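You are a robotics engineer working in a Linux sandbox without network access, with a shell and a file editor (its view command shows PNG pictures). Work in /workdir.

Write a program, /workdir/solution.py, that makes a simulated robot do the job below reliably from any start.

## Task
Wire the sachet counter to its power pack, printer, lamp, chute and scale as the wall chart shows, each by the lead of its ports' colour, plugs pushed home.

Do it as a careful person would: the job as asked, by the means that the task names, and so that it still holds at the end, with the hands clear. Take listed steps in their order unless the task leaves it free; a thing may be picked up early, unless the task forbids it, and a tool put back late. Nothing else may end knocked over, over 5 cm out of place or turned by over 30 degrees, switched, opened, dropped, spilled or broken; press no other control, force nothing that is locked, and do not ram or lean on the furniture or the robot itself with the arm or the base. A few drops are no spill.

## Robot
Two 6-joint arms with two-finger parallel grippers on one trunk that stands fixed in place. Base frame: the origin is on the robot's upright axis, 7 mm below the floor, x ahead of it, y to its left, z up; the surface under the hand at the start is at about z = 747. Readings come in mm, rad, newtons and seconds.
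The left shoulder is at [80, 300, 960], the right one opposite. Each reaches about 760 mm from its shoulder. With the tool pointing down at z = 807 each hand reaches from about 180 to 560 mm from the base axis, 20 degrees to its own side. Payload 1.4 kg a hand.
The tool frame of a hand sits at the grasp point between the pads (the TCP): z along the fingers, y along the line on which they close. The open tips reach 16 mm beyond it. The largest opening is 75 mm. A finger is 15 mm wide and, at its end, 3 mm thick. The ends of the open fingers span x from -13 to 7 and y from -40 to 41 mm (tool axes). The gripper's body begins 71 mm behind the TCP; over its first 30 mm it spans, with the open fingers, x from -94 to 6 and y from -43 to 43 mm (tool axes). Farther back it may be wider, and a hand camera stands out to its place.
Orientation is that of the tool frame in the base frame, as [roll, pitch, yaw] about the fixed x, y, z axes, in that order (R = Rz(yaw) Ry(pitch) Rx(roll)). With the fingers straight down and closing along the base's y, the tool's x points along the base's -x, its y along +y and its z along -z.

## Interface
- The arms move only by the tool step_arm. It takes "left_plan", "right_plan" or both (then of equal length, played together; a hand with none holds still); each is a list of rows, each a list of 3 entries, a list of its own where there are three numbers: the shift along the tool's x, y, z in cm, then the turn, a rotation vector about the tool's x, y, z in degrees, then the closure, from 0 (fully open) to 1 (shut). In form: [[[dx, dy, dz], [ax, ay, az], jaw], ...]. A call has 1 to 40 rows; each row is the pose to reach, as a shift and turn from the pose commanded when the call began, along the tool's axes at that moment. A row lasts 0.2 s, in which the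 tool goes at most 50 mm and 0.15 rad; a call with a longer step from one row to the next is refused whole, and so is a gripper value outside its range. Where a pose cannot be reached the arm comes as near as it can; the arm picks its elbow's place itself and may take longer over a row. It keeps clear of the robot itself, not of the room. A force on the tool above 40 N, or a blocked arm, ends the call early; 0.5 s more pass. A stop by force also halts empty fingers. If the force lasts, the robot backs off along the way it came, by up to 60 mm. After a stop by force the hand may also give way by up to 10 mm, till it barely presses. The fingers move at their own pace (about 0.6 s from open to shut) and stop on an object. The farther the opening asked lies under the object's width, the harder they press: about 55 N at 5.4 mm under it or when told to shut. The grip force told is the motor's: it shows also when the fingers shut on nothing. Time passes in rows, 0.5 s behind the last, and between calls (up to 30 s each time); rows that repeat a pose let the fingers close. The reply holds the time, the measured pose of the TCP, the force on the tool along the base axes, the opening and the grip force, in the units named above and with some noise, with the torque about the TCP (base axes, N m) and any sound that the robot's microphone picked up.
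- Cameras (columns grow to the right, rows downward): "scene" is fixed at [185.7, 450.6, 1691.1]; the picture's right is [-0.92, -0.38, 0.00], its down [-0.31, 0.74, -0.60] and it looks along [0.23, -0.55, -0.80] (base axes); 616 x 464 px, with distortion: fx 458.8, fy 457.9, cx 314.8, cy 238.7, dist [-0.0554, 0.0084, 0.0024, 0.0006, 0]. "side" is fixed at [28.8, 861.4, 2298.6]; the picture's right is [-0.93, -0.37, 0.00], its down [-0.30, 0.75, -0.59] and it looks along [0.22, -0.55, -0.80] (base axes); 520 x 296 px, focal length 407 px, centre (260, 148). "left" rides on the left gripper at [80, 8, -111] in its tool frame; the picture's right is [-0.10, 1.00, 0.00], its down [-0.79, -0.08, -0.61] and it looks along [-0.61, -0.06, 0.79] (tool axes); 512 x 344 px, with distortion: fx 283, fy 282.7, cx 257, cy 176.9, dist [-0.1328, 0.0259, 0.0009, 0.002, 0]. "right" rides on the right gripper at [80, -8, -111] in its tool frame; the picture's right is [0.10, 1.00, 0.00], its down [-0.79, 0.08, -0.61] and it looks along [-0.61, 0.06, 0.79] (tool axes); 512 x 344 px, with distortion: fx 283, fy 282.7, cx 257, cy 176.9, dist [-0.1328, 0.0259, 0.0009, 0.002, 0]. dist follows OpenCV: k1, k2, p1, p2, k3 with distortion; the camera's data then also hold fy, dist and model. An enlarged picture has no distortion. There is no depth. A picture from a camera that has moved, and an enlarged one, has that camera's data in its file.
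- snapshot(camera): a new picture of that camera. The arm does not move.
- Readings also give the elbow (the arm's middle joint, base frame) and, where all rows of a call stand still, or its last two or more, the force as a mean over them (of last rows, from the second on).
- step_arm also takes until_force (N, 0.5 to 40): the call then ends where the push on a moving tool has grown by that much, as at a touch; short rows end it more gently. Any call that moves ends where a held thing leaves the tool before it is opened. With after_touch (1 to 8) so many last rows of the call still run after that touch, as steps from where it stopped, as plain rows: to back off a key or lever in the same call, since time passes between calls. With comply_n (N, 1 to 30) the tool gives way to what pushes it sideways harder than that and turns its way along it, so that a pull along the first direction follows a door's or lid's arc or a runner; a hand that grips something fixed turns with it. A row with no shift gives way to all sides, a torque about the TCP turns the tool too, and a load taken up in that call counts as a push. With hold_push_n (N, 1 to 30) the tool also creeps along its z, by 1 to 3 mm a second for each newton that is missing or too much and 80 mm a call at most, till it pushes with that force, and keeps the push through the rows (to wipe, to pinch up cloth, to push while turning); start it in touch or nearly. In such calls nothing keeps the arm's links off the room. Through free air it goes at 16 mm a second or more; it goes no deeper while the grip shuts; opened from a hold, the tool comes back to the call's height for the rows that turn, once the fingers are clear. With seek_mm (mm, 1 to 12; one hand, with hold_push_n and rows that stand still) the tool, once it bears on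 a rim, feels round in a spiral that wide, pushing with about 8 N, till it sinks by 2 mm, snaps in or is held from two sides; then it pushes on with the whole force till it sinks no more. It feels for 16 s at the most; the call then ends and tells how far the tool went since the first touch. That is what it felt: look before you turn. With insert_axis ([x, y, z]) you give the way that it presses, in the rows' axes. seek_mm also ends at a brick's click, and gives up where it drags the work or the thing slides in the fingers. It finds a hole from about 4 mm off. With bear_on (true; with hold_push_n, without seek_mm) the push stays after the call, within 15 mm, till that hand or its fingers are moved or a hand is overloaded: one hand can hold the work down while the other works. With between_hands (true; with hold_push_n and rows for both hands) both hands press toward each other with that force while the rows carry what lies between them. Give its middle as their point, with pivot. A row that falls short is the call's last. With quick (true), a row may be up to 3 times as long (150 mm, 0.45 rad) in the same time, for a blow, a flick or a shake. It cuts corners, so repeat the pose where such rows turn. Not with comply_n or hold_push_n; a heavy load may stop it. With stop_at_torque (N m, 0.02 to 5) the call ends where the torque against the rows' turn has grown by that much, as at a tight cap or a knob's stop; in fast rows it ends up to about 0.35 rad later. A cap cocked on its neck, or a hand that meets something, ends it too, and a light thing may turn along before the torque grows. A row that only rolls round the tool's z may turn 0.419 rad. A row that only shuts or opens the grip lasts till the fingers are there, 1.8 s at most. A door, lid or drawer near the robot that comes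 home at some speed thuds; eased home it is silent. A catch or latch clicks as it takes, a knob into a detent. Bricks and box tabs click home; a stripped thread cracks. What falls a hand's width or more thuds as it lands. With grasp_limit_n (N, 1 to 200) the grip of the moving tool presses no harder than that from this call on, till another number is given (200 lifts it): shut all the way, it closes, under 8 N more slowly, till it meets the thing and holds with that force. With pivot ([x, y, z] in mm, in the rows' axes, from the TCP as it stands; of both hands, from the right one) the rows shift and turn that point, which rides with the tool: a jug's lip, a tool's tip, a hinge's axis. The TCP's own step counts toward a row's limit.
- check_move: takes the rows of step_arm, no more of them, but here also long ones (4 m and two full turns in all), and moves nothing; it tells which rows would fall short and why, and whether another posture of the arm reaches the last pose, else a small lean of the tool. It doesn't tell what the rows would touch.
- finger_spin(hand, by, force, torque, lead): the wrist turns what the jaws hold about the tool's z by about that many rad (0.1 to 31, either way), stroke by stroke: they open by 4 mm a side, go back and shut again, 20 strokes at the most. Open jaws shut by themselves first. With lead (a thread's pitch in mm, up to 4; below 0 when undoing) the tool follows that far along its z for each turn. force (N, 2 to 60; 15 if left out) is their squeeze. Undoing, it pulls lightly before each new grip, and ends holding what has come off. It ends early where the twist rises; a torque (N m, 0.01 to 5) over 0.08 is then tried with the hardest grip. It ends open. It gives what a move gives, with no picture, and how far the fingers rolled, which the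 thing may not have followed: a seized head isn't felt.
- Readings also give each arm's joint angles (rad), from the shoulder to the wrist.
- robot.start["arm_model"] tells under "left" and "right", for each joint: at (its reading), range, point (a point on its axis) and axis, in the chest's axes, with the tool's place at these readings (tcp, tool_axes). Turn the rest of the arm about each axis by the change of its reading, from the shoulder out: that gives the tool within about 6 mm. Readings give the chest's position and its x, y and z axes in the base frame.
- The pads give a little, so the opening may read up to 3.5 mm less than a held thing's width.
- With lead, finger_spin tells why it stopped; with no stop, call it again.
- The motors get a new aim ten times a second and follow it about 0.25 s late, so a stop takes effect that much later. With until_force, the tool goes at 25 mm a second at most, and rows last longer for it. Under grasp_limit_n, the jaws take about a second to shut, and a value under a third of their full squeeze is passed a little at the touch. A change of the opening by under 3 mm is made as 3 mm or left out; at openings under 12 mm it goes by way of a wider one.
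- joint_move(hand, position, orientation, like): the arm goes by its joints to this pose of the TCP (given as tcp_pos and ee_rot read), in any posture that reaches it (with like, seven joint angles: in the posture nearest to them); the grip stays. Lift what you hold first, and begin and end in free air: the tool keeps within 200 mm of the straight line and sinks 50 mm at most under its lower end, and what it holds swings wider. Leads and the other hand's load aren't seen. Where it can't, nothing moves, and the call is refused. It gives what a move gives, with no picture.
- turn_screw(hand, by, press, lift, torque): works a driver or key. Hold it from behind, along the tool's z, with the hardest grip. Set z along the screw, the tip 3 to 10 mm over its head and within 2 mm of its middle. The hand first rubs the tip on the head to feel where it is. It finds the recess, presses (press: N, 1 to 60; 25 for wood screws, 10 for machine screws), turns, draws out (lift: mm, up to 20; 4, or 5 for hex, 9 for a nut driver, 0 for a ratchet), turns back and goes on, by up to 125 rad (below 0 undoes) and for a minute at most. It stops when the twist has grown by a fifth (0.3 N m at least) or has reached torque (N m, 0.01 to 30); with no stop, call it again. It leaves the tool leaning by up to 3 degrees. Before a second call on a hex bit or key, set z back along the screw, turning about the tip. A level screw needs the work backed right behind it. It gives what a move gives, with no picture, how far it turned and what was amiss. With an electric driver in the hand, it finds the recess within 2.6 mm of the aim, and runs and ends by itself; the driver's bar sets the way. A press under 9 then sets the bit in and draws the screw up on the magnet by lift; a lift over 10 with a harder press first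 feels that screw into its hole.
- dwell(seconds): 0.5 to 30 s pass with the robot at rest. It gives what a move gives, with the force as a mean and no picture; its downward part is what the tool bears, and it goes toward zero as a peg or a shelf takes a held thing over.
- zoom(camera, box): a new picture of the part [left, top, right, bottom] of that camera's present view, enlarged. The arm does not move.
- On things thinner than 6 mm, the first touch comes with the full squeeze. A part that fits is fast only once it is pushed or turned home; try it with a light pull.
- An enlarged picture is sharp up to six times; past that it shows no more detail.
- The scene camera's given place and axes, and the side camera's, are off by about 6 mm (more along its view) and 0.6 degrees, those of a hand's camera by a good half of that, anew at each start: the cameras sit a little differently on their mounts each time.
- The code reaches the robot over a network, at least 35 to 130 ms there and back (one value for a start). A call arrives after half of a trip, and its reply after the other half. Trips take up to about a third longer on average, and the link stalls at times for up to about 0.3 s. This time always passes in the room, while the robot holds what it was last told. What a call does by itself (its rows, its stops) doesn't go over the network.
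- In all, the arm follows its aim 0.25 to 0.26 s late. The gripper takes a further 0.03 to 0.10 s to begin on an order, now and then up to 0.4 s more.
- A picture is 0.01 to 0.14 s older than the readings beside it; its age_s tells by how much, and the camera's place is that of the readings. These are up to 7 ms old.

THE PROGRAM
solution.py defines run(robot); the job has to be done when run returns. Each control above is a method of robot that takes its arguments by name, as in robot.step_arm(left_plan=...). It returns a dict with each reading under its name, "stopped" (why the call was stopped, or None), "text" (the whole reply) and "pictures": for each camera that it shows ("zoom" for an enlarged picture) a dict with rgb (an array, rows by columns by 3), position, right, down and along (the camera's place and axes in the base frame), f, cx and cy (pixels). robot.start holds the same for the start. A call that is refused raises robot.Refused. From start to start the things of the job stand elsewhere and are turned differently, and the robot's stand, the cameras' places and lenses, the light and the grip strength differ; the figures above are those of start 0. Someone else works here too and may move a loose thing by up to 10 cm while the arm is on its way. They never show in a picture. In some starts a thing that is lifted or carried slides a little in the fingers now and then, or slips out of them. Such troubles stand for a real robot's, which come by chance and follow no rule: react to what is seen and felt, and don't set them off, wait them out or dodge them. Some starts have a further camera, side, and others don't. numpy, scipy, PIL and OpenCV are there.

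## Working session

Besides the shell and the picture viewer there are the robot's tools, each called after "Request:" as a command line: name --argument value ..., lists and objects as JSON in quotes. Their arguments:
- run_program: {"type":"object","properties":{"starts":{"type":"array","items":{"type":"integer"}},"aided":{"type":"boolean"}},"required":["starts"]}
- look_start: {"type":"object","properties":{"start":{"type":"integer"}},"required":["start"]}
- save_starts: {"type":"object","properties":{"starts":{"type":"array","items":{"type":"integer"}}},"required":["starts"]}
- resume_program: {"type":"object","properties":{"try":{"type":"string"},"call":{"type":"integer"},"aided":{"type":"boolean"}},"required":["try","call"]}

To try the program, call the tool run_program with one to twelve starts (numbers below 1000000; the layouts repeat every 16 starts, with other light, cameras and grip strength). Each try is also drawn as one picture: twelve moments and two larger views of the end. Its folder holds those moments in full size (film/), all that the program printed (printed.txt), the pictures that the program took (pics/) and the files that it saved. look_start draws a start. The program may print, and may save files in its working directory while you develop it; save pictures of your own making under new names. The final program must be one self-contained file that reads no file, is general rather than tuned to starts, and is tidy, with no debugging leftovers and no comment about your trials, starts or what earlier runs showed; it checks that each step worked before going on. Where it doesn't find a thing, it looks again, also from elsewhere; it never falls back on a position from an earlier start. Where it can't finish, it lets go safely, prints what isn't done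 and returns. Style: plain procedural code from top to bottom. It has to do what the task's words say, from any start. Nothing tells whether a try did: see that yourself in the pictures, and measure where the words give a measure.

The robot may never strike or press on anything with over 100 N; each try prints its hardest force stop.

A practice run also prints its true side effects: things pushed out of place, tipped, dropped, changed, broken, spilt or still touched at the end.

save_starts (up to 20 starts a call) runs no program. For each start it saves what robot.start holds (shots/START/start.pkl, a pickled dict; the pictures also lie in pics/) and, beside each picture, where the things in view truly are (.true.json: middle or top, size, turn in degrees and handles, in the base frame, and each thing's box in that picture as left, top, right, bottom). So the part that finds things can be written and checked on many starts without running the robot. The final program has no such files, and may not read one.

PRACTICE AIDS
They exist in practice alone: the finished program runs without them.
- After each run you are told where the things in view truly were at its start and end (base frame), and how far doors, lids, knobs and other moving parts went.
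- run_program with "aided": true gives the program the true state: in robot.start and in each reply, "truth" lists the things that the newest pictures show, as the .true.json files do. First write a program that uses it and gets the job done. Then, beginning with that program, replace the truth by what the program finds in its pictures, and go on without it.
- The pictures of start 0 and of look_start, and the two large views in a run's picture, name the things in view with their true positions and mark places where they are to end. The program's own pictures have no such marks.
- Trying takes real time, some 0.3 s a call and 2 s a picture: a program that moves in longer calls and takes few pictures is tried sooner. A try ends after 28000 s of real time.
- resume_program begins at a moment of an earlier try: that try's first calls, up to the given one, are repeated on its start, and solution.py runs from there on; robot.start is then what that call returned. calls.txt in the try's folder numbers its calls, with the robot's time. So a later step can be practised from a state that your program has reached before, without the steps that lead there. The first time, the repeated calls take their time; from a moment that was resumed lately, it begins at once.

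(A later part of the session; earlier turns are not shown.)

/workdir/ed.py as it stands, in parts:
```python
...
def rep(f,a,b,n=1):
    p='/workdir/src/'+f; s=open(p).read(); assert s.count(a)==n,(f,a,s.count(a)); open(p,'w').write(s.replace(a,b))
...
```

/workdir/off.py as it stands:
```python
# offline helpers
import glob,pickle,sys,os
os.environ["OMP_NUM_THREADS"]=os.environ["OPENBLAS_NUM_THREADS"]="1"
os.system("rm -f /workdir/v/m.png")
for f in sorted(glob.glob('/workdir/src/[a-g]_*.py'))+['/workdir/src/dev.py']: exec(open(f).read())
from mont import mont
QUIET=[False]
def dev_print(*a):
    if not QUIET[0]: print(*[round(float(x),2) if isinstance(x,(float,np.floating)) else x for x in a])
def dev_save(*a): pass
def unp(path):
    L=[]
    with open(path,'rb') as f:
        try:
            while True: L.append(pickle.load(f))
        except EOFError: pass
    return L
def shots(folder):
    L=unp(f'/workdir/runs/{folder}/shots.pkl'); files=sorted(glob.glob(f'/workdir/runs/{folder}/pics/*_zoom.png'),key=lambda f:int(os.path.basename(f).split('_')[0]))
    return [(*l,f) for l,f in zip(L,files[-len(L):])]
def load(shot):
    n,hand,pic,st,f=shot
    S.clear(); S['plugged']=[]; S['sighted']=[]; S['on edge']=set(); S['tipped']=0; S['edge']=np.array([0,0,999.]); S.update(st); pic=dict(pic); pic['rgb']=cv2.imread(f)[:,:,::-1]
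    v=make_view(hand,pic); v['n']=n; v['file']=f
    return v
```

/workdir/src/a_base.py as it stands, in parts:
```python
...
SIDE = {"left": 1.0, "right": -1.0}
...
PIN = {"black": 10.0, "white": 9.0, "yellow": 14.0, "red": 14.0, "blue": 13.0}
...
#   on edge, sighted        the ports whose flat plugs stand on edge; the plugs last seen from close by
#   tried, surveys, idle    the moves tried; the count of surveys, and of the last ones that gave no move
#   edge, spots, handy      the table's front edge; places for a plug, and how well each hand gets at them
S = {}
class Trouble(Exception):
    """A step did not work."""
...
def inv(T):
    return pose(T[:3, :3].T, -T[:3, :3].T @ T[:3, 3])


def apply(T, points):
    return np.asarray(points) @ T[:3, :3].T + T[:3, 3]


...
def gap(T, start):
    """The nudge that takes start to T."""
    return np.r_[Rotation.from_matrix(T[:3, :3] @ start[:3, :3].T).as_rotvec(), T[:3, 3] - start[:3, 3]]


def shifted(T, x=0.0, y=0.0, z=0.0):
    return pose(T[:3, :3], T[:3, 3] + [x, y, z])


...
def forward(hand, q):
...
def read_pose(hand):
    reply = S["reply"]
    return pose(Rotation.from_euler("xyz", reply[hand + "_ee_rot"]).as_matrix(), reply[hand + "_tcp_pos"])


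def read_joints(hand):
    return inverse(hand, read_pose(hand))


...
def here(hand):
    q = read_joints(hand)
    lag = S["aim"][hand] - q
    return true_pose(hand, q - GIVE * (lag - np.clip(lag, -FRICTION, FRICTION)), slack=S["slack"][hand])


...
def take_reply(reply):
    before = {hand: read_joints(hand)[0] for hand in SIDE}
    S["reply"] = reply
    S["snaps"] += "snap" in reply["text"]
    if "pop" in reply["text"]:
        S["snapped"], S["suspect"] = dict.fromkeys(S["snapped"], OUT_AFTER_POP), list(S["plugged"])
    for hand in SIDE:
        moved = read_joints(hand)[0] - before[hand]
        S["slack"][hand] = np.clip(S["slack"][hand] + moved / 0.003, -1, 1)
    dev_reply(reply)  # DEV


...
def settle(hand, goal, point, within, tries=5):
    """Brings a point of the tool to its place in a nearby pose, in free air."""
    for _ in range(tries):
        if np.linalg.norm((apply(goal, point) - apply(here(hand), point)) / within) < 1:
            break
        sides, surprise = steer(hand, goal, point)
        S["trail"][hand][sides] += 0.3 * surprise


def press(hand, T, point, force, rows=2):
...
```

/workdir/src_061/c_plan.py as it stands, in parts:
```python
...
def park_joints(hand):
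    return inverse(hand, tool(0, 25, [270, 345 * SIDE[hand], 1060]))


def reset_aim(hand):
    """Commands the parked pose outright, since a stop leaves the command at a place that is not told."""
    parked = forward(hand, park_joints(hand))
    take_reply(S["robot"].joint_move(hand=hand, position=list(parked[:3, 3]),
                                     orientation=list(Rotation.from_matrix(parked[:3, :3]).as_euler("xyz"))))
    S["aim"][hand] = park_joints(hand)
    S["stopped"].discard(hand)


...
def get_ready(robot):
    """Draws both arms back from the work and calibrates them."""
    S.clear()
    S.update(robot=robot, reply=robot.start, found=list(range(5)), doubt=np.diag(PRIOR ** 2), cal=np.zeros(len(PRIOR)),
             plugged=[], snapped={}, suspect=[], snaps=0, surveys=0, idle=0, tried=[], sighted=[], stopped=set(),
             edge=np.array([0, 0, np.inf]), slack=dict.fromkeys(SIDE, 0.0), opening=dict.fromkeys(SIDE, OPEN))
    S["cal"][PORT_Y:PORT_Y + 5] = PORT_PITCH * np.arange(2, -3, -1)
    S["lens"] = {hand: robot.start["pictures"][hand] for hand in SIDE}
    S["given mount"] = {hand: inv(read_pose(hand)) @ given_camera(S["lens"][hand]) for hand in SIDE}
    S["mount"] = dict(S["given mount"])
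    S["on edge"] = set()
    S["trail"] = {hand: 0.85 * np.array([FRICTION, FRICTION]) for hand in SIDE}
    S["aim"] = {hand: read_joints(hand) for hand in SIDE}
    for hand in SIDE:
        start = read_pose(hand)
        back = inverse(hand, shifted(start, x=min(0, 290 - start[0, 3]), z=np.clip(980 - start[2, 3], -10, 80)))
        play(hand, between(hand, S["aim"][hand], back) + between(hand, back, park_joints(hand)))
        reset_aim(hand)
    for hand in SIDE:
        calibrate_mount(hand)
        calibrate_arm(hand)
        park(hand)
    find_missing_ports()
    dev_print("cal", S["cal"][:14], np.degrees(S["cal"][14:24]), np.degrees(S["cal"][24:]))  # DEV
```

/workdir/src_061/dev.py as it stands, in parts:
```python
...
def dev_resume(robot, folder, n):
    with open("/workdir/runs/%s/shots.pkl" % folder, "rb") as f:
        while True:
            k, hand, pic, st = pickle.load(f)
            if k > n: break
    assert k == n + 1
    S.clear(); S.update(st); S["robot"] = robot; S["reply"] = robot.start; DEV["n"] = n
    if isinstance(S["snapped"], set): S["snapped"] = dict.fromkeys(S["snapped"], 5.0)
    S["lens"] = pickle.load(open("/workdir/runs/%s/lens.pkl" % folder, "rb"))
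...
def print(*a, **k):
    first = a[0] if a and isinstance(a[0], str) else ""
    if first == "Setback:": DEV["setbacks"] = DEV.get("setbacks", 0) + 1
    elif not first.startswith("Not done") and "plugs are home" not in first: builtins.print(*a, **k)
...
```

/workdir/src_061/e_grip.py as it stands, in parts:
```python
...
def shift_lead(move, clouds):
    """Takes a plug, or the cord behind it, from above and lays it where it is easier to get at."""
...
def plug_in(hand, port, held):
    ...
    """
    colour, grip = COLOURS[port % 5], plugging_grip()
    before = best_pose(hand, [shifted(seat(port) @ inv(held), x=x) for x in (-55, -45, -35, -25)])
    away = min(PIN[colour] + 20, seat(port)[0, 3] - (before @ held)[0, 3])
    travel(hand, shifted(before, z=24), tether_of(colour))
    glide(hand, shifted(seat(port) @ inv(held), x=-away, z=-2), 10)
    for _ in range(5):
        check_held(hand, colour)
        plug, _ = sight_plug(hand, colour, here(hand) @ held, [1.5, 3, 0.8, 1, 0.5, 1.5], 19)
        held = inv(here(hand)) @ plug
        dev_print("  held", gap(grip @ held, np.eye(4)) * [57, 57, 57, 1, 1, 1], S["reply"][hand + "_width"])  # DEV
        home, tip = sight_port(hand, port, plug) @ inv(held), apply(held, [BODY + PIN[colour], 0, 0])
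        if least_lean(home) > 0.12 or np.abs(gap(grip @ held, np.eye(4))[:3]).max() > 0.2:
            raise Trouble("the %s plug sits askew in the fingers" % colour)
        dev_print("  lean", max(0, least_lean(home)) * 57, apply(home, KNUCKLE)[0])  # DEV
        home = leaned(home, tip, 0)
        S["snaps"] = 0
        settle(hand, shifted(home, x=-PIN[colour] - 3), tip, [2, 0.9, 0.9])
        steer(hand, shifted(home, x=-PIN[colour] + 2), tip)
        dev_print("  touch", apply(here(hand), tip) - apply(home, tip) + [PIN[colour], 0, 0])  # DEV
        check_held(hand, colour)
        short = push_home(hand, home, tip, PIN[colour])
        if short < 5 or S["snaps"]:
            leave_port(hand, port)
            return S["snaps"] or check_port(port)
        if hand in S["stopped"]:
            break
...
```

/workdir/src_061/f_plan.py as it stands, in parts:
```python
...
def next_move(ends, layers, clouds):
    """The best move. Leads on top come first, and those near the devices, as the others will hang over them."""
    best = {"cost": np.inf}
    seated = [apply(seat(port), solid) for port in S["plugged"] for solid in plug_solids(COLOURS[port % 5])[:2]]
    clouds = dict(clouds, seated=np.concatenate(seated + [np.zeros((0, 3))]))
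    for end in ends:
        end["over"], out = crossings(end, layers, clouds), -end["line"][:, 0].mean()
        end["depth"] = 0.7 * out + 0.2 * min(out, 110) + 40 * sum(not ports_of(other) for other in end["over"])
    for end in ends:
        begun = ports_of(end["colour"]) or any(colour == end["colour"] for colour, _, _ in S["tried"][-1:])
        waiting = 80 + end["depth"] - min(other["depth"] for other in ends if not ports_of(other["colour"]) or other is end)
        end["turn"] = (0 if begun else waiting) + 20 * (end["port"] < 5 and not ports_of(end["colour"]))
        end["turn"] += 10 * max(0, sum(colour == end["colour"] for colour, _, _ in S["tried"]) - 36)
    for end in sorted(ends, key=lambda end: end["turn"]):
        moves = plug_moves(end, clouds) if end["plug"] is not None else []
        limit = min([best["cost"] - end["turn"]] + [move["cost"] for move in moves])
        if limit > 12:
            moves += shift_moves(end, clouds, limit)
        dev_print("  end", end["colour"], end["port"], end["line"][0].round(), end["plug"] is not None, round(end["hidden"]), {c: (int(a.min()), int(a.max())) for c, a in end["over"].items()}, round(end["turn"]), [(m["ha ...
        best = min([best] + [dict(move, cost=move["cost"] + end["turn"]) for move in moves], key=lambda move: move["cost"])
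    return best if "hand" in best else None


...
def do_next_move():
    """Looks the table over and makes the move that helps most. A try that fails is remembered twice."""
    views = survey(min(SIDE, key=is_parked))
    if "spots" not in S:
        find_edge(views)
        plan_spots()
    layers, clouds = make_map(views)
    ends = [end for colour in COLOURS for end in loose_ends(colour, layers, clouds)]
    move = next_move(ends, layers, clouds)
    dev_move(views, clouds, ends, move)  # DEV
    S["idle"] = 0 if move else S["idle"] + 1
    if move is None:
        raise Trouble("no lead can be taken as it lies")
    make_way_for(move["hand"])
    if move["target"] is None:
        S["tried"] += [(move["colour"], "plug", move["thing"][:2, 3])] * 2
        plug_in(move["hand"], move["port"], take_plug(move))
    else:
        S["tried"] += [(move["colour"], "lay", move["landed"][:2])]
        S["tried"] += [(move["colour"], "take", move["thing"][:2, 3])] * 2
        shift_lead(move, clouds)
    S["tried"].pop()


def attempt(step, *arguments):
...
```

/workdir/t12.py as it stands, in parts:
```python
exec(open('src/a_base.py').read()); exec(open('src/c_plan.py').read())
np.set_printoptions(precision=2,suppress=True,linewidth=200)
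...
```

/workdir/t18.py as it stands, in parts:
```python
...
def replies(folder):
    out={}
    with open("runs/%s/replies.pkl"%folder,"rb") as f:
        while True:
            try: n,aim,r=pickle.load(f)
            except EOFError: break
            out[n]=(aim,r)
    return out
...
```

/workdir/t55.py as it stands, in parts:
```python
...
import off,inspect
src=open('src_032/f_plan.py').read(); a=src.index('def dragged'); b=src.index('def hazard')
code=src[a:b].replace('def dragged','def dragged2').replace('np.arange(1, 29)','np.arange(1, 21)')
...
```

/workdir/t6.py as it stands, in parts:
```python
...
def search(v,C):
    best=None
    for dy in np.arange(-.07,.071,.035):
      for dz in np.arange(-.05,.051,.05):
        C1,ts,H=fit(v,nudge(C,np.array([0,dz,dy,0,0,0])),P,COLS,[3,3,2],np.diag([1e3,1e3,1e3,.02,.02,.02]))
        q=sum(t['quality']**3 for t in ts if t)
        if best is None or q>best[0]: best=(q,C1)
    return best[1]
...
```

```bash
cd /workdir; cat > t77.py <<'E'
import glob,re,numpy as np
D=[]
for f in sorted(glob.glob('runs/04[18]_*/log.txt')+glob.glob('runs/03[12]_*/log.txt')):
    L=open(f).read().split('\n')
    for i,l in enumerate(L):
        if '  touch' in l:
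            v=np.array(re.search(r'touch \[(.*)\]',l)[1].split(),float); D.append((np.linalg.norm(v[1:]),v,f,l[:16]))
D.sort(key=lambda d:-d[0]); print(len(D))
for d in D[:12]: print(round(d[0],1),*d[1:])
E
python3 t77.py; cat t65.py; grep -c . runs/049_start4011/printed.txt; head -20 runs/049_start4011/printed.txt
```

```text
638
15.3 [-10.42  -2.61 -15.08] runs/048_start3047/log.txt [1091.9|915]   t
14.9 [-10.39  -1.52 -14.83] runs/048_start3047/log.txt [1075.8|902]   t
14.0 [ -9.25  -1.3  -13.95] runs/048_start3047/log.txt [1059.9|889]   t
13.4 [ -9.05  -0.63 -13.38] runs/048_start3047/log.txt [1117.8|933]   t
12.1 [-1.68 11.24 -4.56] runs/041_start3019/log.txt [813.5|710]   to
11.3 [-2.58 11.06 -2.46] runs/041_start3019/log.txt [797.5|697]   to
9.9 [-0.17  9.87 -0.43] runs/048_start3051/log.txt [857.7|742]   to
9.9 [-1.1   9.49 -2.64] runs/048_start3051/log.txt [874.2|755]   to
9.2 [-7.13 -0.2  -9.21] runs/048_start3047/log.txt [1316.9|1095]   
9.2 [-8.36  0.68 -9.17] runs/048_start3047/log.txt [1301.3|1082]   
9.1 [0.13 9.06 0.58] runs/041_start3019/log.txt [830.0|723]   to
8.1 [-4.43 -2.29 -7.74] runs/048_start3047/log.txt [1331.4|1108]   
import sys,json
exec(open('off.py').read())
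folder=sys.argv[1]
S.update(pickle.load(open('cache/s63.pkl','rb')))
S['reply']=dict(S['reply'],left_width=0.,right_width=0.)
def pic(name):
    p=json.load(open(f'runs/{folder}/pics/{name}.json')); p['rgb']=cv2.imread(f'runs/{folder}/pics/{name}.png')[:,:,::-1]; return p
ns=sorted(int(os.path.basename(f).split('_')[0]) for f in glob.glob(f'runs/{folder}/pics/*_zoom.png'))
sur=[]
for n in ns:
    p=json.load(open(f'runs/{folder}/pics/%03d_zoom.json'%n))
    if n>92 and p['position'][2]>1040: sur.append(n)
groups=[sur[i:i+8] for i in range(0,len(sur),8)]
print([g[0] for g in groups])
ims=[]
lo,hi=map(int,sys.argv[2].split('-'))
for g in groups:
    if not lo<=g[0]<=hi: continue
    views=[]
    for n in g:
        p=pic('%03d_zoom'%n); views.append(make_view('left' if p['position'][1]>0 else 'right',p))
    a,b=dev_map_image(views,{c:np.zeros((0,3)) for c in COLOURS})
    a=a[:,130:int(os.environ.get("W","1010")),::-1].copy(); cv2.putText(a,str(g[0]),(4,300),0,0.7,(0,255,255),2); ims.append(a)
C=int(os.environ.get("C","2"))
while len(ims)%C: ims.append(ims[0]*0)
sc=float(os.environ.get('SC','0.7'))
cv2.imwrite('v/m.png',cv2.resize(np.vstack([np.hstack(ims[i:i+C]) for i in range(0,len(ims),C)]),None,fx=sc,fy=sc,interpolation=cv2.INTER_AREA))
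37
Setback: the blue plug does not go in
Setback: the blue plug does not go in
Setback: the blue plug does not go in
Setback: the blue plug does not go in
Setback: the blue plug does not go in
Setback: the blue plug does not go in
Setback: the blue plug does not go in
Setback: the blue plug does not go in
Setback: the blue plug does not go in
Traceback (most recent call last):
  File "solution.py", line 1806, in run
    home = wire_up()
  File "solution.py", line 1797, in wire_up
    attempt(do_next_move)
    ~~~~~~~^^^^^^^^^^^^^^
  File "solution.py", line 1782, in attempt
```

```bash
cd /workdir; cat mp.py | head -30; for r in 048_start3047 041_start3019 048_start3051; do echo $r; grep -E "MOVE|TROUBLE|touch|'.*snap" runs/$r/log.txt | awk '/MOVE.*blue/{p=1} p' | cut -c1-140 | sed 's/array//g' | head -36; done
```

```text
# mp.py run:n,n,...  -> maps (photo + clouds), cropped
import sys,cv2,numpy as np,glob,os
if os.path.exists('v/m.png'): os.remove('v/m.png')
ims=[]; both=os.environ.get('B','1')=='1'; sc=float(os.environ.get('SC','0.8'))
for a in sys.argv[1:]:
    r,ns=a.split(':'); fs=sorted(glob.glob(f'runs/{r}/dbg/*_map.jpg')); ids=[int(os.path.basename(f)[:4]) for f in fs]
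    pick=[]
    for part in ns.split(','):
        if '-' in part: lo,hi=map(int,part.split('-')); pick+=[i for i,n in enumerate(ids) if lo<=n<=hi]
        else: pick.append(int(np.argmin(np.abs(np.array(ids)-int(part)))))
    for i in pick:
        im=cv2.imread(fs[i]); A,B=im[:,130:1010].copy(),im[:,1210:2090]
        cv2.putText(A,'%s:%d'%(r.split('start')[1],ids[i]),(4,300),0,0.7,(0,255,255),2)
        ims+=[A,B] if both else [A]
while len(ims)%2: ims.append(ims[0]*0)
cv2.imwrite('v/m.png',cv2.resize(np.vstack([np.hstack(ims[i:i+2]) for i in range(0,len(ims),2)]),None,fx=sc,fy=sc,interpolation=cv2.INTER_AREA))
048_start3047
[876.1|738] MOVE right blue 9 behind 60.0 [([-145., -165.,  -97.]), ([-120., -276.,  -80.])] grip [-0.3  0.  -1. ] 141 
[928.1|782] MOVE left yellow 2 behind 0 [([-215.,   48.,   30.])] grip [ 0.7  0.1 -0.7] 12 s12
[953.7|803]   touch [0.75 0.91 0.35]
[1003.6|834]    >> ['heard: snap']
[1025.8|860] MOVE right blue 9 behind 0 [([ -88., -320.,  -45.])] grip [ 0.6  0.3 -0.7] 98 s24
[1059.9|889]   touch [ -9.25  -1.3  -13.95]
[1075.8|902]   touch [-10.39  -1.52 -14.83]
[1091.9|915]   touch [-10.42  -2.61 -15.08]
[1117.8|933]   touch [ -9.05  -0.63 -13.38]
[1129.0|939]    >> ['heard: snap']
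[1149.2|961] MOVE right blue 4 behind 315.0 [([-100., -304.,  123.]), ([ -75., -395.,  100.])] grip [ 0.  -0.4 -0.9] 179 
[1183.2|981] TROUBLE the fingers do not hold the blue lead
[1205.9|1005] MOVE right blue 4 behind 0 [([-188.,  -15.,  100.]), ([-230.,  -85.,   60.])] grip [ 0.  -0.2 -1. ] 102 
[1260.7|1050] MOVE right blue 4 behind 0 [([-240.,  -84.,   70.])] grip [ 0.7  0.  -0.7] 6 
[1301.3|1082]   touch [-8.36  0.68 -9.17]
[1316.9|1095]   touch [-7.13 -0.2  -9.21]
[1331.4|1108]   touch [-4.43 -2.29 -7.74]
[1336.9|1111]    >> ['heard: snap']
041_start3019
[641.9|564] MOVE right blue 9 behind 120.0 [([-184.,  -85.,  -83.]), ([-162.,  -83.,  -40.])] grip [-0.  0. -1.] 119 
[687.2|602] MOVE right blue 9 behind 45.0 [([-166., -163.,  -90.]), ([-164., -256.,  -40.])] grip [ 0.  0. -1.] 40 
[697.6|607] TROUBLE another lead is in the way of the blue one
[716.3|630] MOVE right blue 9 behind 135.0 [([-176.,  -73.,  -76.]), ([-258., -143.,  -60.])] grip [-0.  0. -1.] 53 
[766.4|672] MOVE right blue 9 behind 0 [([-187., -257.,  -50.])] grip [ 0.7  0.  -0.7] 4 
[797.5|697]   touch [-2.58 11.06 -2.46]
[813.5|710]   touch [-1.68 11.24 -4.56]
[830.0|723]   touch [0.13 9.06 0.58]
[846.3|736]   touch [ 0.49  7.12 -1.63]
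[863.2|749]   touch [ 0.29  3.21 -0.58]
[872.5|754] TROUBLE the blue plug does not go in
[895.4|782] MOVE right blue 9 behind 0 [([ -64., -373.,  -10.])] grip [ 0.7  0.  -0.7] 0 
[924.0|807]   touch [0.36 1.2  0.42]
[939.3|819]   touch [ 1.04  1.21 -0.36]
[948.9|824]    >> ['heard: snap']
[969.0|846] MOVE right blue 4 behind 45.0 [([-104.,  -25.,  103.]), ([-182., -104.,  100.])] grip [ 0.3  0.  -1. ] 72 
[1016.2|886] MOVE right blue 4 behind 0 [([-189.,  -43.,   75.])] grip [ 0.7  0.  -0.7] 3 
[1050.1|912]   touch [ 1.27 -1.22  0.15]
[1065.1|923]   touch [ 0.85 -1.65 -0.45]
[1079.9|934]   touch [1.13 0.12 0.74]
[1138.3|970]    >> ['heard: snap']
[1159.7|996] MOVE right yellow 2 behind 0 [([-273.,  152.,   80.])] grip [ 0.7  0.  -0.7] 110 
[1195.2|1019]   touch [ 0.32 -0.08  0.29]
[1202.4|1023]    >> ['heard: snap']
[1221.2|1045] MOVE right yellow 7 behind 0 [([-226., -319.,  -75.])] grip [ 0.7  0.  -0.7] 6 
[1248.2|1066]   touch [0.78 0.13 0.87]
[1254.0|1069]    >> ['heard: snap']
048_start3051
[785.0|679] MOVE right blue 9 behind 0 [([-187., -172.,  -70.]), ([-150., -285.,  -40.])] grip [ 0.   0.4 -0.9] 103 
[825.2|716] MOVE right blue 9 behind 0 [([-148., -286.,  -65.])] grip [ 0.7  0.  -0.7] 5 
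[857.7|742]   touch [-0.17  9.87 -0.43]
[874.2|755]   touch [-1.1   9.49 -2.64]
[890.8|768]   touch [ 1.29 -0.24 -1.93]
[903.3|775]    >> ['heard: snap']
[923.8|797] MOVE right blue 4 behind 45.0 [([-119.,  -32.,   99.]), ([-182., -104.,  100.])] grip [ 0.  0. -1.] 71 
[973.6|838] MOVE right blue 4 behind 0 [([-194.,  -44.,   80.])] grip [ 0.7  0.  -0.7] 3 
[1010.0|866]   touch [-0.35  1.52  0.12]
[1024.8|878]   touch [-0.11  1.02 -0.86]
[1038.5|889]   touch [ 0.41 -0.3  -2.14]
[1045.8|893]    >> ['heard: snap']
[1065.4|915] MOVE right yellow 2 behind 0 [([-275.,  152.,   80.])] grip [ 0.7  0.  -0.7] 110 
[1108.1|944]   touch [-1.17  3.02 -0.93]
[1113.6|947]    >> ['heard: snap']
[1132.3|969] MOVE right yellow 7 behind 0 [([-226., -320.,  -75.])] grip [ 0.7  0.  -0.7] 6 
[1162.3|992]   touch [-0.01  0.62  0.41]
[1168.1|995]    >> ['heard: snap']
```

```bash
cd /workdir; B=0 SC=0.85 python3 mp.py 048_start3047:738,860,961,1050 041_start3019:564,672,782 048_start3051:679,716,797
```

```text
(no output)
```

View /workdir/v/m.png

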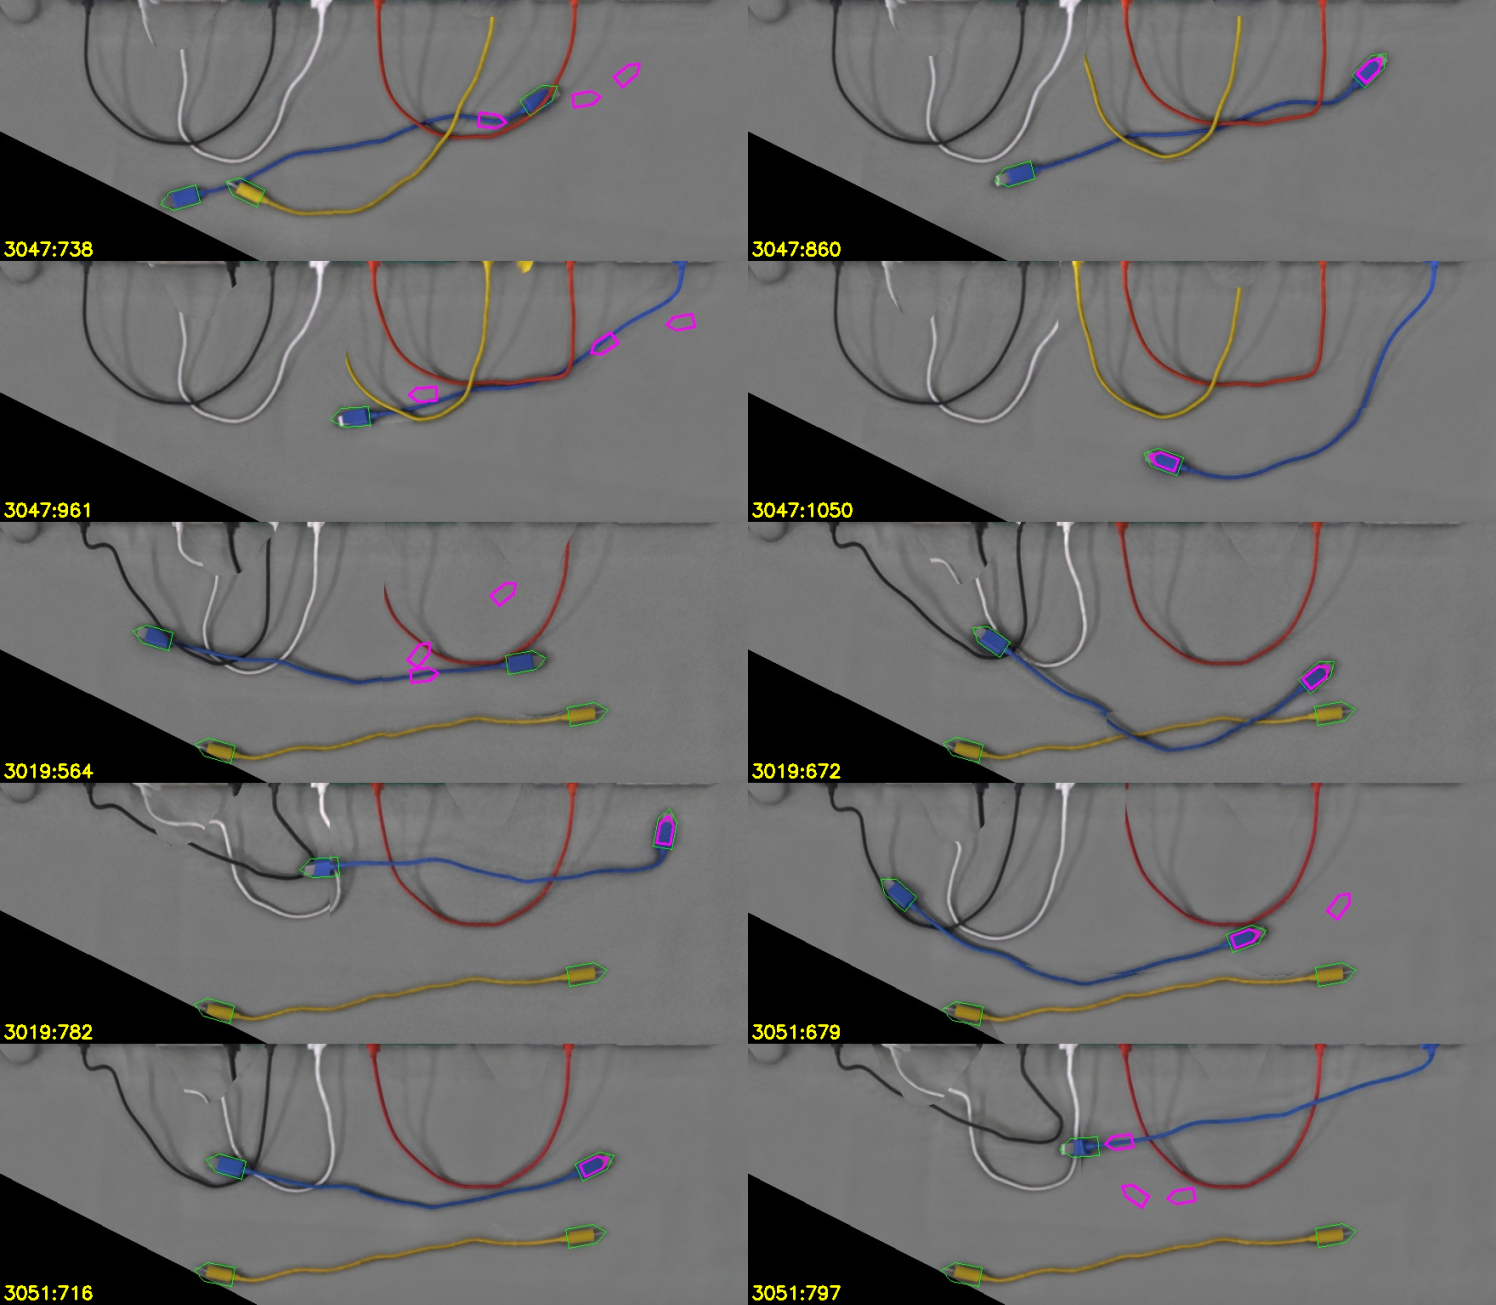

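```bash
cd /workdir; grep -nE ">>|check" runs/048_start3047/log.txt | grep -v "heard: snap" | cut -c1-250 | tail; cat > t78.py <<'E'
exec(open('off.py').read())
R=unp('runs/%s/replies.pkl'%sys.argv[1]); hand=sys.argv[2]; last=None
for n,aim,r in R:
    S['reply']=r
    if np.abs(aim[hand]-park_joints(hand)).max()<1e-6:
        lag=(aim[hand]-read_joints(hand))*1000
        if last is None or np.abs(lag-last).max()>8: print(n,lag.round())
        last=lag
E
python3 t78.py 048_start3047 right; awk -F'[|\\]]' '$2>=876 && $2<=890' runs/048_start3047/log.txt | cut -c1-190
```

```text
5:[12.9|11]    check every row is in reach [58, 50, 51, 68]
586:[770.2|641]    >> ['stopped in row 1 (left hand): the force on the tool passed its limit at 40 N (the readings are from after the stop); the commanded pose is now the measured one']
3 [ -6.  -6. -16.  17. -16.  -8.]
[1046.6|876]   down [-0.41  0.88  0.27 -8.08 -0.24 -0.04]
[1047.7|877]   shut 15.8 5.58
[1052.7|882]   fit blue [-0.15 -1.96  0.08  0.77 -0.31  2.95] 0.96
[1052.7|882]   held [-0.15 -1.95  0.08  6.35 -0.31  2.95] 15.8
[1052.7|883]   port 9 [ 0.79  0.27 -1.37] {8: 0.91, 9: 0.95}
[1052.7|883]   lean 0 -7.03
[1054.5|884]     steer [ -17.   64. -169.   97.  -22.  -12.] [ -17.   78. -142.   90.  -17.  -19.] [ -0.67   1.91   0.14 -12.79  -2.73 -14.95]
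[1056.0|885]     steer [  0. -17.   0. -43.  -7.   6.] [  2. -12.  32. -56. -10.  11.] [  0.37  -0.11   0.06 -10.63  -0.14 -10.82]
[1057.0|886]     steer [  0.  -0. -65.  68.   6.   0.] [  1.   2. -36.  64.  11.   4.] [ -0.14   1.55  -0.48 -11.08  -2.05  -9.86]
[1058.0|887]     steer [  0.  -0. -29.   0.  -6.  -7.] [  1.   1.  -5. -10. -10. -13.] [-0.11  0.76  0.47 -6.93  0.38 -6.69]
[1058.7|888]     steer [  0.  -0. -18.   0.   6.   6.] [ 0. -0. -0. -7.  7.  9.] [-0.05  0.28 -0.2  -5.05 -0.75 -5.11]
[1059.9|889]     steer [  0.  11. -31.   0.   0.  -6.] [ -3.  22.  -5.  -5.  -3. -11.] [ -0.41   1.01   0.31 -11.25  -1.3  -13.95]
[1059.9|889]   touch [ -9.25  -1.3  -13.95]
[1061.9|890]   push 5 [ -7.59  -1.1  -12.99] [-0.51  0.51 -1.1 ] [-0.18 -0.01  0.  ]
```

```bash
cd /workdir; cat > t79.py <<'E'
exec(open('off.py').read())
R=unp('runs/%s/replies.pkl'%sys.argv[1]); hand=sys.argv[2]; lo,hi=map(int,sys.argv[3].split('-')); last=None
for n,aim,r in R:
    S['reply']=r
    if lo<=n<=hi and (last is None or np.any(last!=aim[hand])):
        print(n,((aim[hand]-read_joints(hand))*1000).round(),gap(inv(forward(hand,aim[hand]))@read_pose(hand),np.eye(4)).round(3)*[57,57,57,1,1,1],r[hand+'_wrist_force'],'P' if np.abs(aim[hand]-park_joints(hand)).max()<.05 else '')
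    last=aim[hand]
E
python3 t79.py 048_start3047 right 1-2000 | grep P$ | cut -c1-150; python3 t79.py 048_start3047 right 855-893 | cut -c1-150
```

```text
3 [ -6.  -6. -16.  17. -16.  -8.] [ 0.68  0.4   0.17  0.22 -1.5   5.2 ] [-0.2, 1.1, -1.8] P
5 [ -7.  -6. -13.  14. -16.  -9.] [ 0.68  0.4   0.17  0.19 -1.3   4.43] [-0.7, 1.6, -1.0] P
74 [ -8.   4. -15.  16. -11.  -8.] [ 0.46 -0.11 -0.    0.3  -0.01  3.06] [-0.5, 1.7, -1.8] P
97 [-3. -3.  4. 12. -8. -6.] [ 0.51 -0.63  0.06 -3.56 -1.21  0.23] [0.9, 0.1, 0.8] P
174 [ -4.  -7. -10.  -9. -15.  -5.] [ 0.4   1.6   0.23  4.95 -0.71  3.1 ] [0.8, 0.4, -0.6] P
247 [ -1. -10. -10.  -8.  -6.   1.] [-0.06  1.65  0.06  4.75 -0.21  3.85] [0.9, 1.2, -0.3] P
300 [-10.   1. -16.  -8. -19.  -9.] [0.51 1.48 0.06 6.17 0.49 2.64] [0.8, 0.2, -0.2] P
349 [-10.  -6.   3.   9. -11. -11.] [ 0.46 -0.23  0.06 -2.96 -0.11  1.05] [1.2, 1.2, -0.8] P
398 [ -6.  -1.   1.   6. -11.  -7.] [ 0.51 -0.23  0.06 -1.59 -0.61  0.19] [1.0, 1.1, 1.1] P
448 [-10.  -5.  -0.  10. -13. -11.] [ 0.51 -0.11  0.06 -2.17 -0.11  1.56] [0.8, 0.2, 1.0] P
507 [ -9.  -5.   4.  10. -10.  -8.] [ 0.46 -0.4  -0.06 -3.4  -0.31  0.81] [0.9, 0.6, -0.1] P
545 [-15. -10.   7.  11. -15. -13.] [ 0.57 -0.23 -0.06 -4.31  0.19  1.46] [-0.4, 1.2, 0.0] P
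621 [ -5.   4. -15.  -9. -12.  -4.] [0.29 1.25 0.06 6.1  0.29 1.79] [0.1, 1.2, 0.0] P
692 [ -2.  -6. -10.   1. -21.  -3.] [ 0.91  1.08  0.17  2.93 -2.71  3.27] [0.6, 0.8, 0.2] P
774 [ -9.  -6. -22. -15. -28.  -7.] [ 0.8   2.74  0.17  9.73 -0.81  5.06] [0.9, 0.1, -0.6] P
953 [ -8.   4. -29. -14. -25.  -5.] [ 0.68  2.45  0.06 11.18 -0.11  4.16] [0.4, 1.0, -0.3] P
997 [-12.   2. -28. -17. -27. -10.] [ 0.68  2.68  0.17 11.49  0.49  4.35] [0.1, 0.5, -1.4] P
1041 [ -5.   1. -27. -11. -23.  -4.] [ 0.68  2.34  0.17 10.1  -0.91  4.67] [2.0, -0.6, 0.5] P
1129 [-14.  -2. -28.   2. -27. -11.] [ 0.8   1.88  0.06  7.1  -0.11  6.29] [-0.2, 0.3, -0.5] P
858 [ -6.  19. -52.  20.  20. -12.] [-0.57  1.25  0.23  8.19  2.79  3.14] [1.1, 1.6, 0.9] 
862 [-11.   9. -22.   2.  11.  -3.] [-0.4   0.91 -0.51  8.96  1.33 -1.51] [0.9, 0.5, 0.9] 
866 [ -3. -10. -23.  -1.  12. -13.] [ 0.46  1.77 -0.17 14.27 -5.08  1.7 ] [0.5, 0.7, 0.5] 
868 [ -1.   3. -19.  -8.  13. -11.] [ 0.17  1.43 -0.11  9.15 -4.03 -1.54] [-1.3, -0.8, 1.4] 
869 [-12. -28. -23.  -1.  -3. -23.] [ 1.31  2.05 -0.51 21.65 -6.59  3.43] [1.2, 0.2, 0.0] 
870 [ -4.  -2. -37.  25.  10. -13.] [-0.17  0.91  0.17 12.36 -3.81  0.82] [-1.4, -2.2, 0.6] 
871 [ -3.   1. -20.  -7.   1. -28.] [ 0.63  1.03  0.8   9.12 -4.32 -0.86] [-0.3, -0.1, 1.3] 
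872 [-15. -26. -17. -10. -15. -21.] [ 1.77  1.65 -0.8  19.57 -6.4   3.02] [1.6, 1.1, -0.9] 
873 [-13.  27. -20. -15.   0. -18.] [-0.23  0.4   0.23  3.19  0.87 -8.58] [-4.5, 1.6, 8.3] 
874 [-14.  35. -44.  -8.   0.  -3.] [  0.06   0.74  -0.85   7.81  -4.5  -10.44] [-8.0, -1.1, 10.1] 
875 [-14.  36. -37. -24.   0.  -0.] [  0.23   1.03  -1.25   7.38  -4.59 -11.17] [-8.5, -2.0, 10.6] 
876 [ -7.  33.  -8.  23. -20.  -1.] [ -0.91  -2.68   1.03 -13.81   6.05  -7.71] [-4.5, -1.3, 11.2] 
878 [ -7. -27. -31.  10.   1. -11.] [ 1.2   1.94 -0.91 21.03 -7.2   6.72] [0.1, -1.1, -1.3] 
880 [ -9. -22. -27.   0. -15. -10.] [ 0.91  2.62 -0.   21.36 -0.85  3.7 ] [1.1, -0.1, -1.0] 
881 [ -9.   8. -47.  -0. -16. -11.] [ 0.85  2.11  0.06 19.94 -0.8  -3.76] [-2.0, -0.7, -0.1] 
884 [-10.   9. -50.  30. -17. -10.] [ 0.63  0.51  0.11 13.48  0.92 -1.45] [-1.8, -0.3, 0.7] 
885 [ -2. -24. -32.   3. -10.  -1.] [ 0.85  2.91 -0.17 25.06 -3.52  4.42] [1.6, 0.9, -1.9] 
886 [ -1.  -2. -52.  29.   7.  -4.] [-0.23  1.48  0.06 19.56 -0.57  1.32] [-1.2, 0.2, 0.0] 
887 [ -1.  -1. -47.  10.  -9.  -9.] [ 0.68  2.05  0.34 20.66 -2.84 -0.13] [-1.6, -1.1, -1.1] 
888 [ -0.   0. -42.   7.   9.   0.] [-0.29  2.   -0.17 18.81 -0.86 -0.55] [-1.3, -0.1, 0.1] 
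889 [  3.   9. -50.   5.   3.  -8.] [ 0.17  2.05  0.46 19.23 -3.07 -2.77] [-1.9, -0.5, 0.4] 
890 [ -2. -35. -48. -60.   4.   2.] [ 0.68  8.09 -0.74 53.53 -5.16  0.3 ] [-0.6, 0.4, -1.1] 
891 [  -3.  -39.  -77. -141.    9.    1.] [  1.2   14.59  -1.08  88.36  -9.06 -11.86] [-6.0, -0.5, -1.2] 
892 [  -5.  -48.  -97. -224.   12.   -1.] [  1.77  20.92  -1.54 120.55 -12.78 -27.12] [-10.1, -1.3, -1.0] 
893 [ -4.  -1. -33.   7.  -2.  -2.] [ 0.17  1.48 -0.11 14.76 -0.42 -0.63] [0.5, -0.2, -0.7] 
```

```bash
cd /workdir; python3 - <<'E'
from ed import *
rep('a_base.py','''    S["snaps"] += "snap" in reply["text"]
''','''    S["snaps"] += "snap" in reply["text"]
    if reply["stopped"]:
        S["stopped"].update(SIDE)
''')
rep('c_plan.py','''since a stop leaves the command at a place that is not told.''','''since a stop leaves the commands of both arms at places that are not told.''')
rep('e_grip.py','''[1.5, 3, 0.8, 1, 0.5, 1.5]''','''[1.5, 3, 0.8, 1.3, 0.5, 1.5]''')
rep('e_grip.py','''        settle(hand, shifted(home, x=-PIN[colour] - 3), tip, [2, 0.9, 0.9])
''','''        if settle(hand, shifted(home, x=-PIN[colour] - 3), tip, [2, 0.9, 0.9]) > 7:
            S["caught"] = port
            raise Trouble("the %s lead is caught and holds the hand back" % colour)
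''')
rep('a_base.py','''    """Brings a point of the tool to its place in a nearby pose, in free air."""''','''    """Brings a point of the tool to its place in a nearby pose, in free air. Tells how far off it stays."""''')
rep('a_base.py','''        S["trail"][hand][sides] += 0.3 * surprise
''','''        S["trail"][hand][sides] += 0.3 * surprise
    return np.linalg.norm(apply(goal, point) - apply(here(hand), point))
''')
rep('f_plan.py','''        end["turn"] += 10 * max(0, sum(colour == end["colour"] for colour, _, _ in S["tried"]) - 36)
''','''        end["turn"] += 10 * max(0, sum(colour == end["colour"] for colour, _, _ in S["tried"]) - 36) + 300 * (end["port"] == S["caught"])
''')
rep('f_plan.py','''        shift_lead(move, clouds)
    S["tried"].pop()
''','''        shift_lead(move, clouds)
    S["tried"].pop()
    S["caught"] = None
''')
rep('c_plan.py','''sighted=[], stopped=set(),''','''sighted=[], stopped=set(), caught=None,''')
rep('a_base.py','''#   tried, surveys, idle ''','''#   caught                  the port that a plug did not get to, as the rest of its lead is caught
#   tried, surveys, idle ''')
rep('dev.py','''    S.clear(); S.update(st); S["robot"]''','''    S.clear(); S["caught"] = None; S.update(st); S["robot"]''')
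E
sed -i "s/S.clear(); S\['plugged'\]=\[\];/S.clear(); S['caught']=None; S['plugged']=[];/" off.py
python3 - <<'E'
import glob,re,numpy as np
D=[]
for f in sorted(glob.glob('/workdir/runs/04[18]_*/log.txt')+glob.glob('/workdir/runs/03[12]_*/log.txt')):
    L=open(f).read().split('\n')
    for i,l in enumerate(L):
        if '  touch' in l and 'steer' in L[i-2]:
            v=np.array(re.findall(r'\[([^\[\]]*)\]',L[i-2])[-1].split(),float)[3:]; D.append((np.linalg.norm(v),v,f[14:-8],l[:16]))
D.sort(key=lambda d:-d[0]); print(len(D))
for d in D[:24]: print(round(d[0],1),*d[1:])
E
./res2.sh 049_start4011 050_start4011 809 6 "S['plugged']=[0,1,3,5,6,8]; S['caught']=None"
```

```text
637
12.6 [-8.35 -1.17 -9.31] 048_start3047 [1117.8|933]   t
11.3 [-9.18 -0.41 -6.62] 048_start3047 [1091.9|915]   t
11.2 [-1.38 10.84 -2.36] 041_start3019 [797.5|697]   to
11.0 [-1.00e-02  1.10e+01 -1.04e+00] 048_start3051 [857.7|742]   to
10.6 [-7.98 -1.56 -6.76] 048_start3047 [1075.8|902]   t
10.3 [-6.75 -1.35 -7.61] 048_start3047 [1331.4|1108]   
9.7 [-1.87  9.49 -0.62] 041_start3019 [813.5|710]   to
9.1 [ 0.26  9.02 -1.37] 041_start3019 [830.0|723]   to
8.9 [-1.48  8.63 -1.65] 041_start3019 [863.2|749]   to
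8.5 [-5.03 -0.88 -6.82] 048_start3047 [1301.3|1082]   
8.2 [0.2  8.18 0.31] 048_start3051 [874.2|755]   to
7.7 [-0.88  7.58 -0.98] 041_start3019 [846.3|736]   to
7.2 [-5.05 -0.75 -5.11] 048_start3047 [1059.9|889]   t
6.3 [ 5.8  -1.72  1.84] 041_start3005 [327.4|270]   to
5.7 [-4.3   2.11 -3.18] 048_start3028 [1153.8|998]   t
5.5 [-4.82  2.1   1.46] 048_start3037 [740.5|629]   to
4.9 [-3.1  -0.95 -3.61] 048_start3047 [1316.9|1095]   
4.8 [ 4.23 -2.12 -0.65] 031_start208 [659.3|582]   to
4.4 [-3.58  0.16 -2.58] 048_start3028 [1184.2|1024]   
4.2 [-2.68  1.82 -2.75] 041_start3000 [841.5|744]   to
4.0 [-3.31 -0.53 -2.25] 032_start1001 [720.2|579]   to
3.8 [-1.57  3.06 -1.68] 048_start3028 [1199.6|1037]   
3.8 [3.53 1.25 0.73] 048_start3037 [755.6|642]   to
3.8 [ 3.72 -0.65 -0.5 ] 032_start1003 [459.3|405]   to
resume at call 754 445 445
```

Request:
resume_program --try "049_start4011" --call 754

```text
start 4011: the program ran to its end; ended at 1255 s after 283 calls; force stops 1, the hardest at 40 N; side effects: none; picture: runs/062_start4011/film.png
truly, at the start (base frame, mm): black lead middle [384.0, 93.0, 746.0]; black plug middle [364.0, 287.0, 749.0], turned -18.0 degrees; black plug middle [351.0, -115.0, 750.0], turned 157.0 degrees; white lead middle [438.0, 28.0, 745.0]; white plug middle [438.0, 221.0, 750.0], turned -29.0 degrees; white plug middle [419.0, -183.0, 749.0], turned 162.0 degrees; yellow lead middle [281.0, -45.0, 745.0]; yellow plug middle [312.0, -260.0, 749.0], turned -170.0 degrees; red lead middle [503.0, -73.0, 745.0]; red plug middle [506.0, 145.0, 749.0], turned -1.0 degrees; red plug middle [501.0, -291.0, 749.0], turned 178.0 degrees; blue lead middle [380.0, -7.0, 746.0]; blue plug middle [408.0, 208.0, 750.0],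 turned -12.0 degrees; blue plug middle [374.0, -224.0, 749.0], turned -180.0 degrees; large check weight middle [511.0, 410.0, 775.0], turned 2.0 degrees; large check weight middle [510.0, 464.0, 775.0], turned 2.0 degrees
truly, at the end (base frame, mm): black lead middle [454.0, 160.0, 772.0]; black plug middle [504.0, 321.0, 783.0], turned -85.0 degrees; black plug middle [511.0, 123.0, 782.0], turned -85.0 degrees; white lead middle [454.0, 83.0, 762.0]; white plug middle [508.0, 218.0, 782.0], turned -85.0 degrees; white plug middle [512.0, 73.0, 782.0], turned -85.0 degrees; yellow lead middle [279.0, -47.0, 745.0]; yellow plug middle [248.0, 164.0, 749.0], turned -17.0 degrees; yellow plug middle [312.0, -260.0, 749.0], turned -170.0 degrees; red lead middle [417.0, -129.0, 758.0]; red plug middle [519.0, -26.0, 783.0], turned -88.0 degrees; red plug middle [525.0, -233.0, 782.0], turned -88.0 degrees; blue lead middle [435.0, -136.0, 762.0]; blue plug middle [430.0, 76.0, 753.0], turned -173.0 degrees; blue plug middle [429.0, -262.0, 749.0], turned 151.0 degrees; large check weight middle [511.0, 410.0, 775.0], turned 2.0 degrees
home 0 plugged 6 setbacks 3
```

```bash
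cd /workdir; grep -E "MOVE|TROUBLE|touch|>>|  end" runs/062_start4011/log.txt | sed 's/array//g' | cut -c1-200;  B=0 SC=0.9 python3 mp.py 062_start4011:0-2000; ls runs/062_start4011/film | tail -4
```

```text
[933.6|22]   end blue 9 [ -72. -354.] True 0 {'black': (413, 439), 'white': (366, 431), 'red': (122, 324)} 80 [('r', 0, True, 7), ('r', 0, True, 7)]
[933.6|22]   end blue 4 [-111.   55.] True 0 {'black': (0, 27), 'white': (9, 74), 'red': (116, 318)} 100 []
[933.6|22]   end yellow 7 [-230. -275.] True 0 {} 198 [('r', 0, True, 63), ('r', 0, True, 66)]
[933.6|22]   end yellow 2 [-274.  151.] True 0 {} 218 [('r', 0, True, 15), ('r', 0, True, 16)]
[933.6|22] MOVE right blue 9 behind 0 [([ -72., -354.,  -25.])] grip [ 0.7  0.  -0.7] 81 
[965.1|46] TROUBLE the blue lead is caught and holds the hand back
[990.9|74]   end blue 4 [-105.   55.] True 0 {'black': (0, 23), 'white': (48, 65), 'red': (110, 315)} 20 [('r', 195.0, False, 92), ('r', 210.0, False, 92)]
[990.9|74]   end yellow 7 [-229. -276.] True 0 {} 200 [('r', 0, True, 63), ('r', 0, True, 66)]
[990.9|74]   end yellow 2 [-273.  154.] True 0 {} 220 [('r', 0, True, 15), ('r', 0, True, 16)]
[990.9|74]   end blue 9 [ -75. -354.] True 0 {'black': (412, 434), 'white': (370, 387), 'red': (120, 325)} 300 [('r', 0, True, 36), ('r', 0, True, 36)]
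[990.9|74] MOVE right blue 4 behind 210.0 [([ -87., -146.,   79.]), ([-195., -317.,   60.])] grip [ 0.  -0.2 -1. ] 112 
[1022.1|94]    >> ['stopped in row 1 (right hand): the force on the tool passed its limit at 40 N (the readings are from after the stop); the commanded pose is now the measured one']
[1022.1|94] TROUBLE the right arm did not get through
[1053.1|126]   end blue 4 [-104.   76.] False 0 {'black': (4, 50), 'white': (0, 120), 'red': (131, 320)} 20 [('r', 360.0, False, 100), ('r', 375.0, False, 96)]
[1053.1|126]   end yellow 7 [-231. -273.] True 0 {} 178 [('r', 0, True, 63), ('r', 0, True, 66)]
[1053.1|126]   end yellow 2 [-273.  153.] True 0 {} 198 [('r', 0, True, 15), ('r', 0, True, 16)]
[1053.1|126]   end blue 9 [ -83. -332.] True 0 {'black': (395, 441), 'white': (325, 444), 'red': (125, 314)} 300 [('r', 0, True, 24), ('r', 0, True, 24)]
[1053.1|126] MOVE right blue 4 behind 375.0 [([-122., -288.,   93.]), ([-275., -404.,   80.])] grip [-0.  0. -1.] 116 
[1082.4|144]    >> ['heard: thud']
[1101.3|165]   end blue 9 [-255.  180.] True 0 {'black': (187, 197), 'white': (183, 322)} 0 [('r', 45.0, False, 43), ('r', 60.0, False, 40)]
[1101.3|165]   end blue 4 [-32. 317.] True 0 {'black': (243, 253), 'white': (118, 257)} 20 []
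[1101.3|165]   end yellow 7 [-229. -276.] True 0 {} 175 [('r', 0, True, 63), ('r', 0, True, 66)]
[1101.3|165]   end yellow 2 [-276.  150.] True 0 {} 195 []
[1101.3|165] MOVE right blue 9 behind 60.0 [([-238.,  131.,  144.]), ([-180., -112.,  120.])] grip [ 0.  0. -1.] 40 
[1159.3|208]   end blue 9 [-197.  -73.] True 0 {'black': (247, 256), 'white': (184, 382), 'red': (67, 154)} 0 [('r', 0, True, 76), ('r', 0, False, 54)]
[1159.3|208]   end blue 4 [-47. 214.] False 0 {'black': (189, 198), 'white': (63, 261), 'red': (291, 378)} 20 []
[1159.3|208]   end yellow 7 [-229. -275.] True 0 {} 180 [('r', 0, True, 63), ('r', 0, True, 66)]
[1159.3|208]   end yellow 2 [-281.  143.] True 0 {} 200 [('r', 0, True, 13), ('r', 0, True, 16)]
[1159.3|208] MOVE right blue 9 behind 0 [([-197.,  -73.,   85.]), ([-190.,  -85.,   60.])] grip [ 0.  0. -1.] 54 
[1207.1|247]   end blue 9 [-194.  -89.] True 0 {'black': (247, 429), 'white': (182, 413), 'red': (54, 161)} 0 [('r', 0, True, 80), ('r', 0, True, 80)]
[1207.1|247]   end blue 4 [-54. 216.] False 0 {'black': (16, 198), 'white': (32, 263), 'red': (284, 391)} 20 []
[1207.1|247]   end yellow 7 [-229. -274.] True 0 {} 181 [('r', 0, True, 63), ('r', 0, True, 66)]
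[1207.1|247]   end yellow 2 [-280.  144.] True 0 {} 201 [('r', 0, True, 13), ('r', 0, True, 16)]
[1207.1|247] MOVE right blue 9 behind 0 [([-194.,  -89.,   90.])] grip [ 0.7  0.  -0.7] 74 
[1244.1|274] TROUBLE the blue lead is caught and holds the hand back
08_758s.png
09_887s.png
10_1093s.png
11_1255s.png
```

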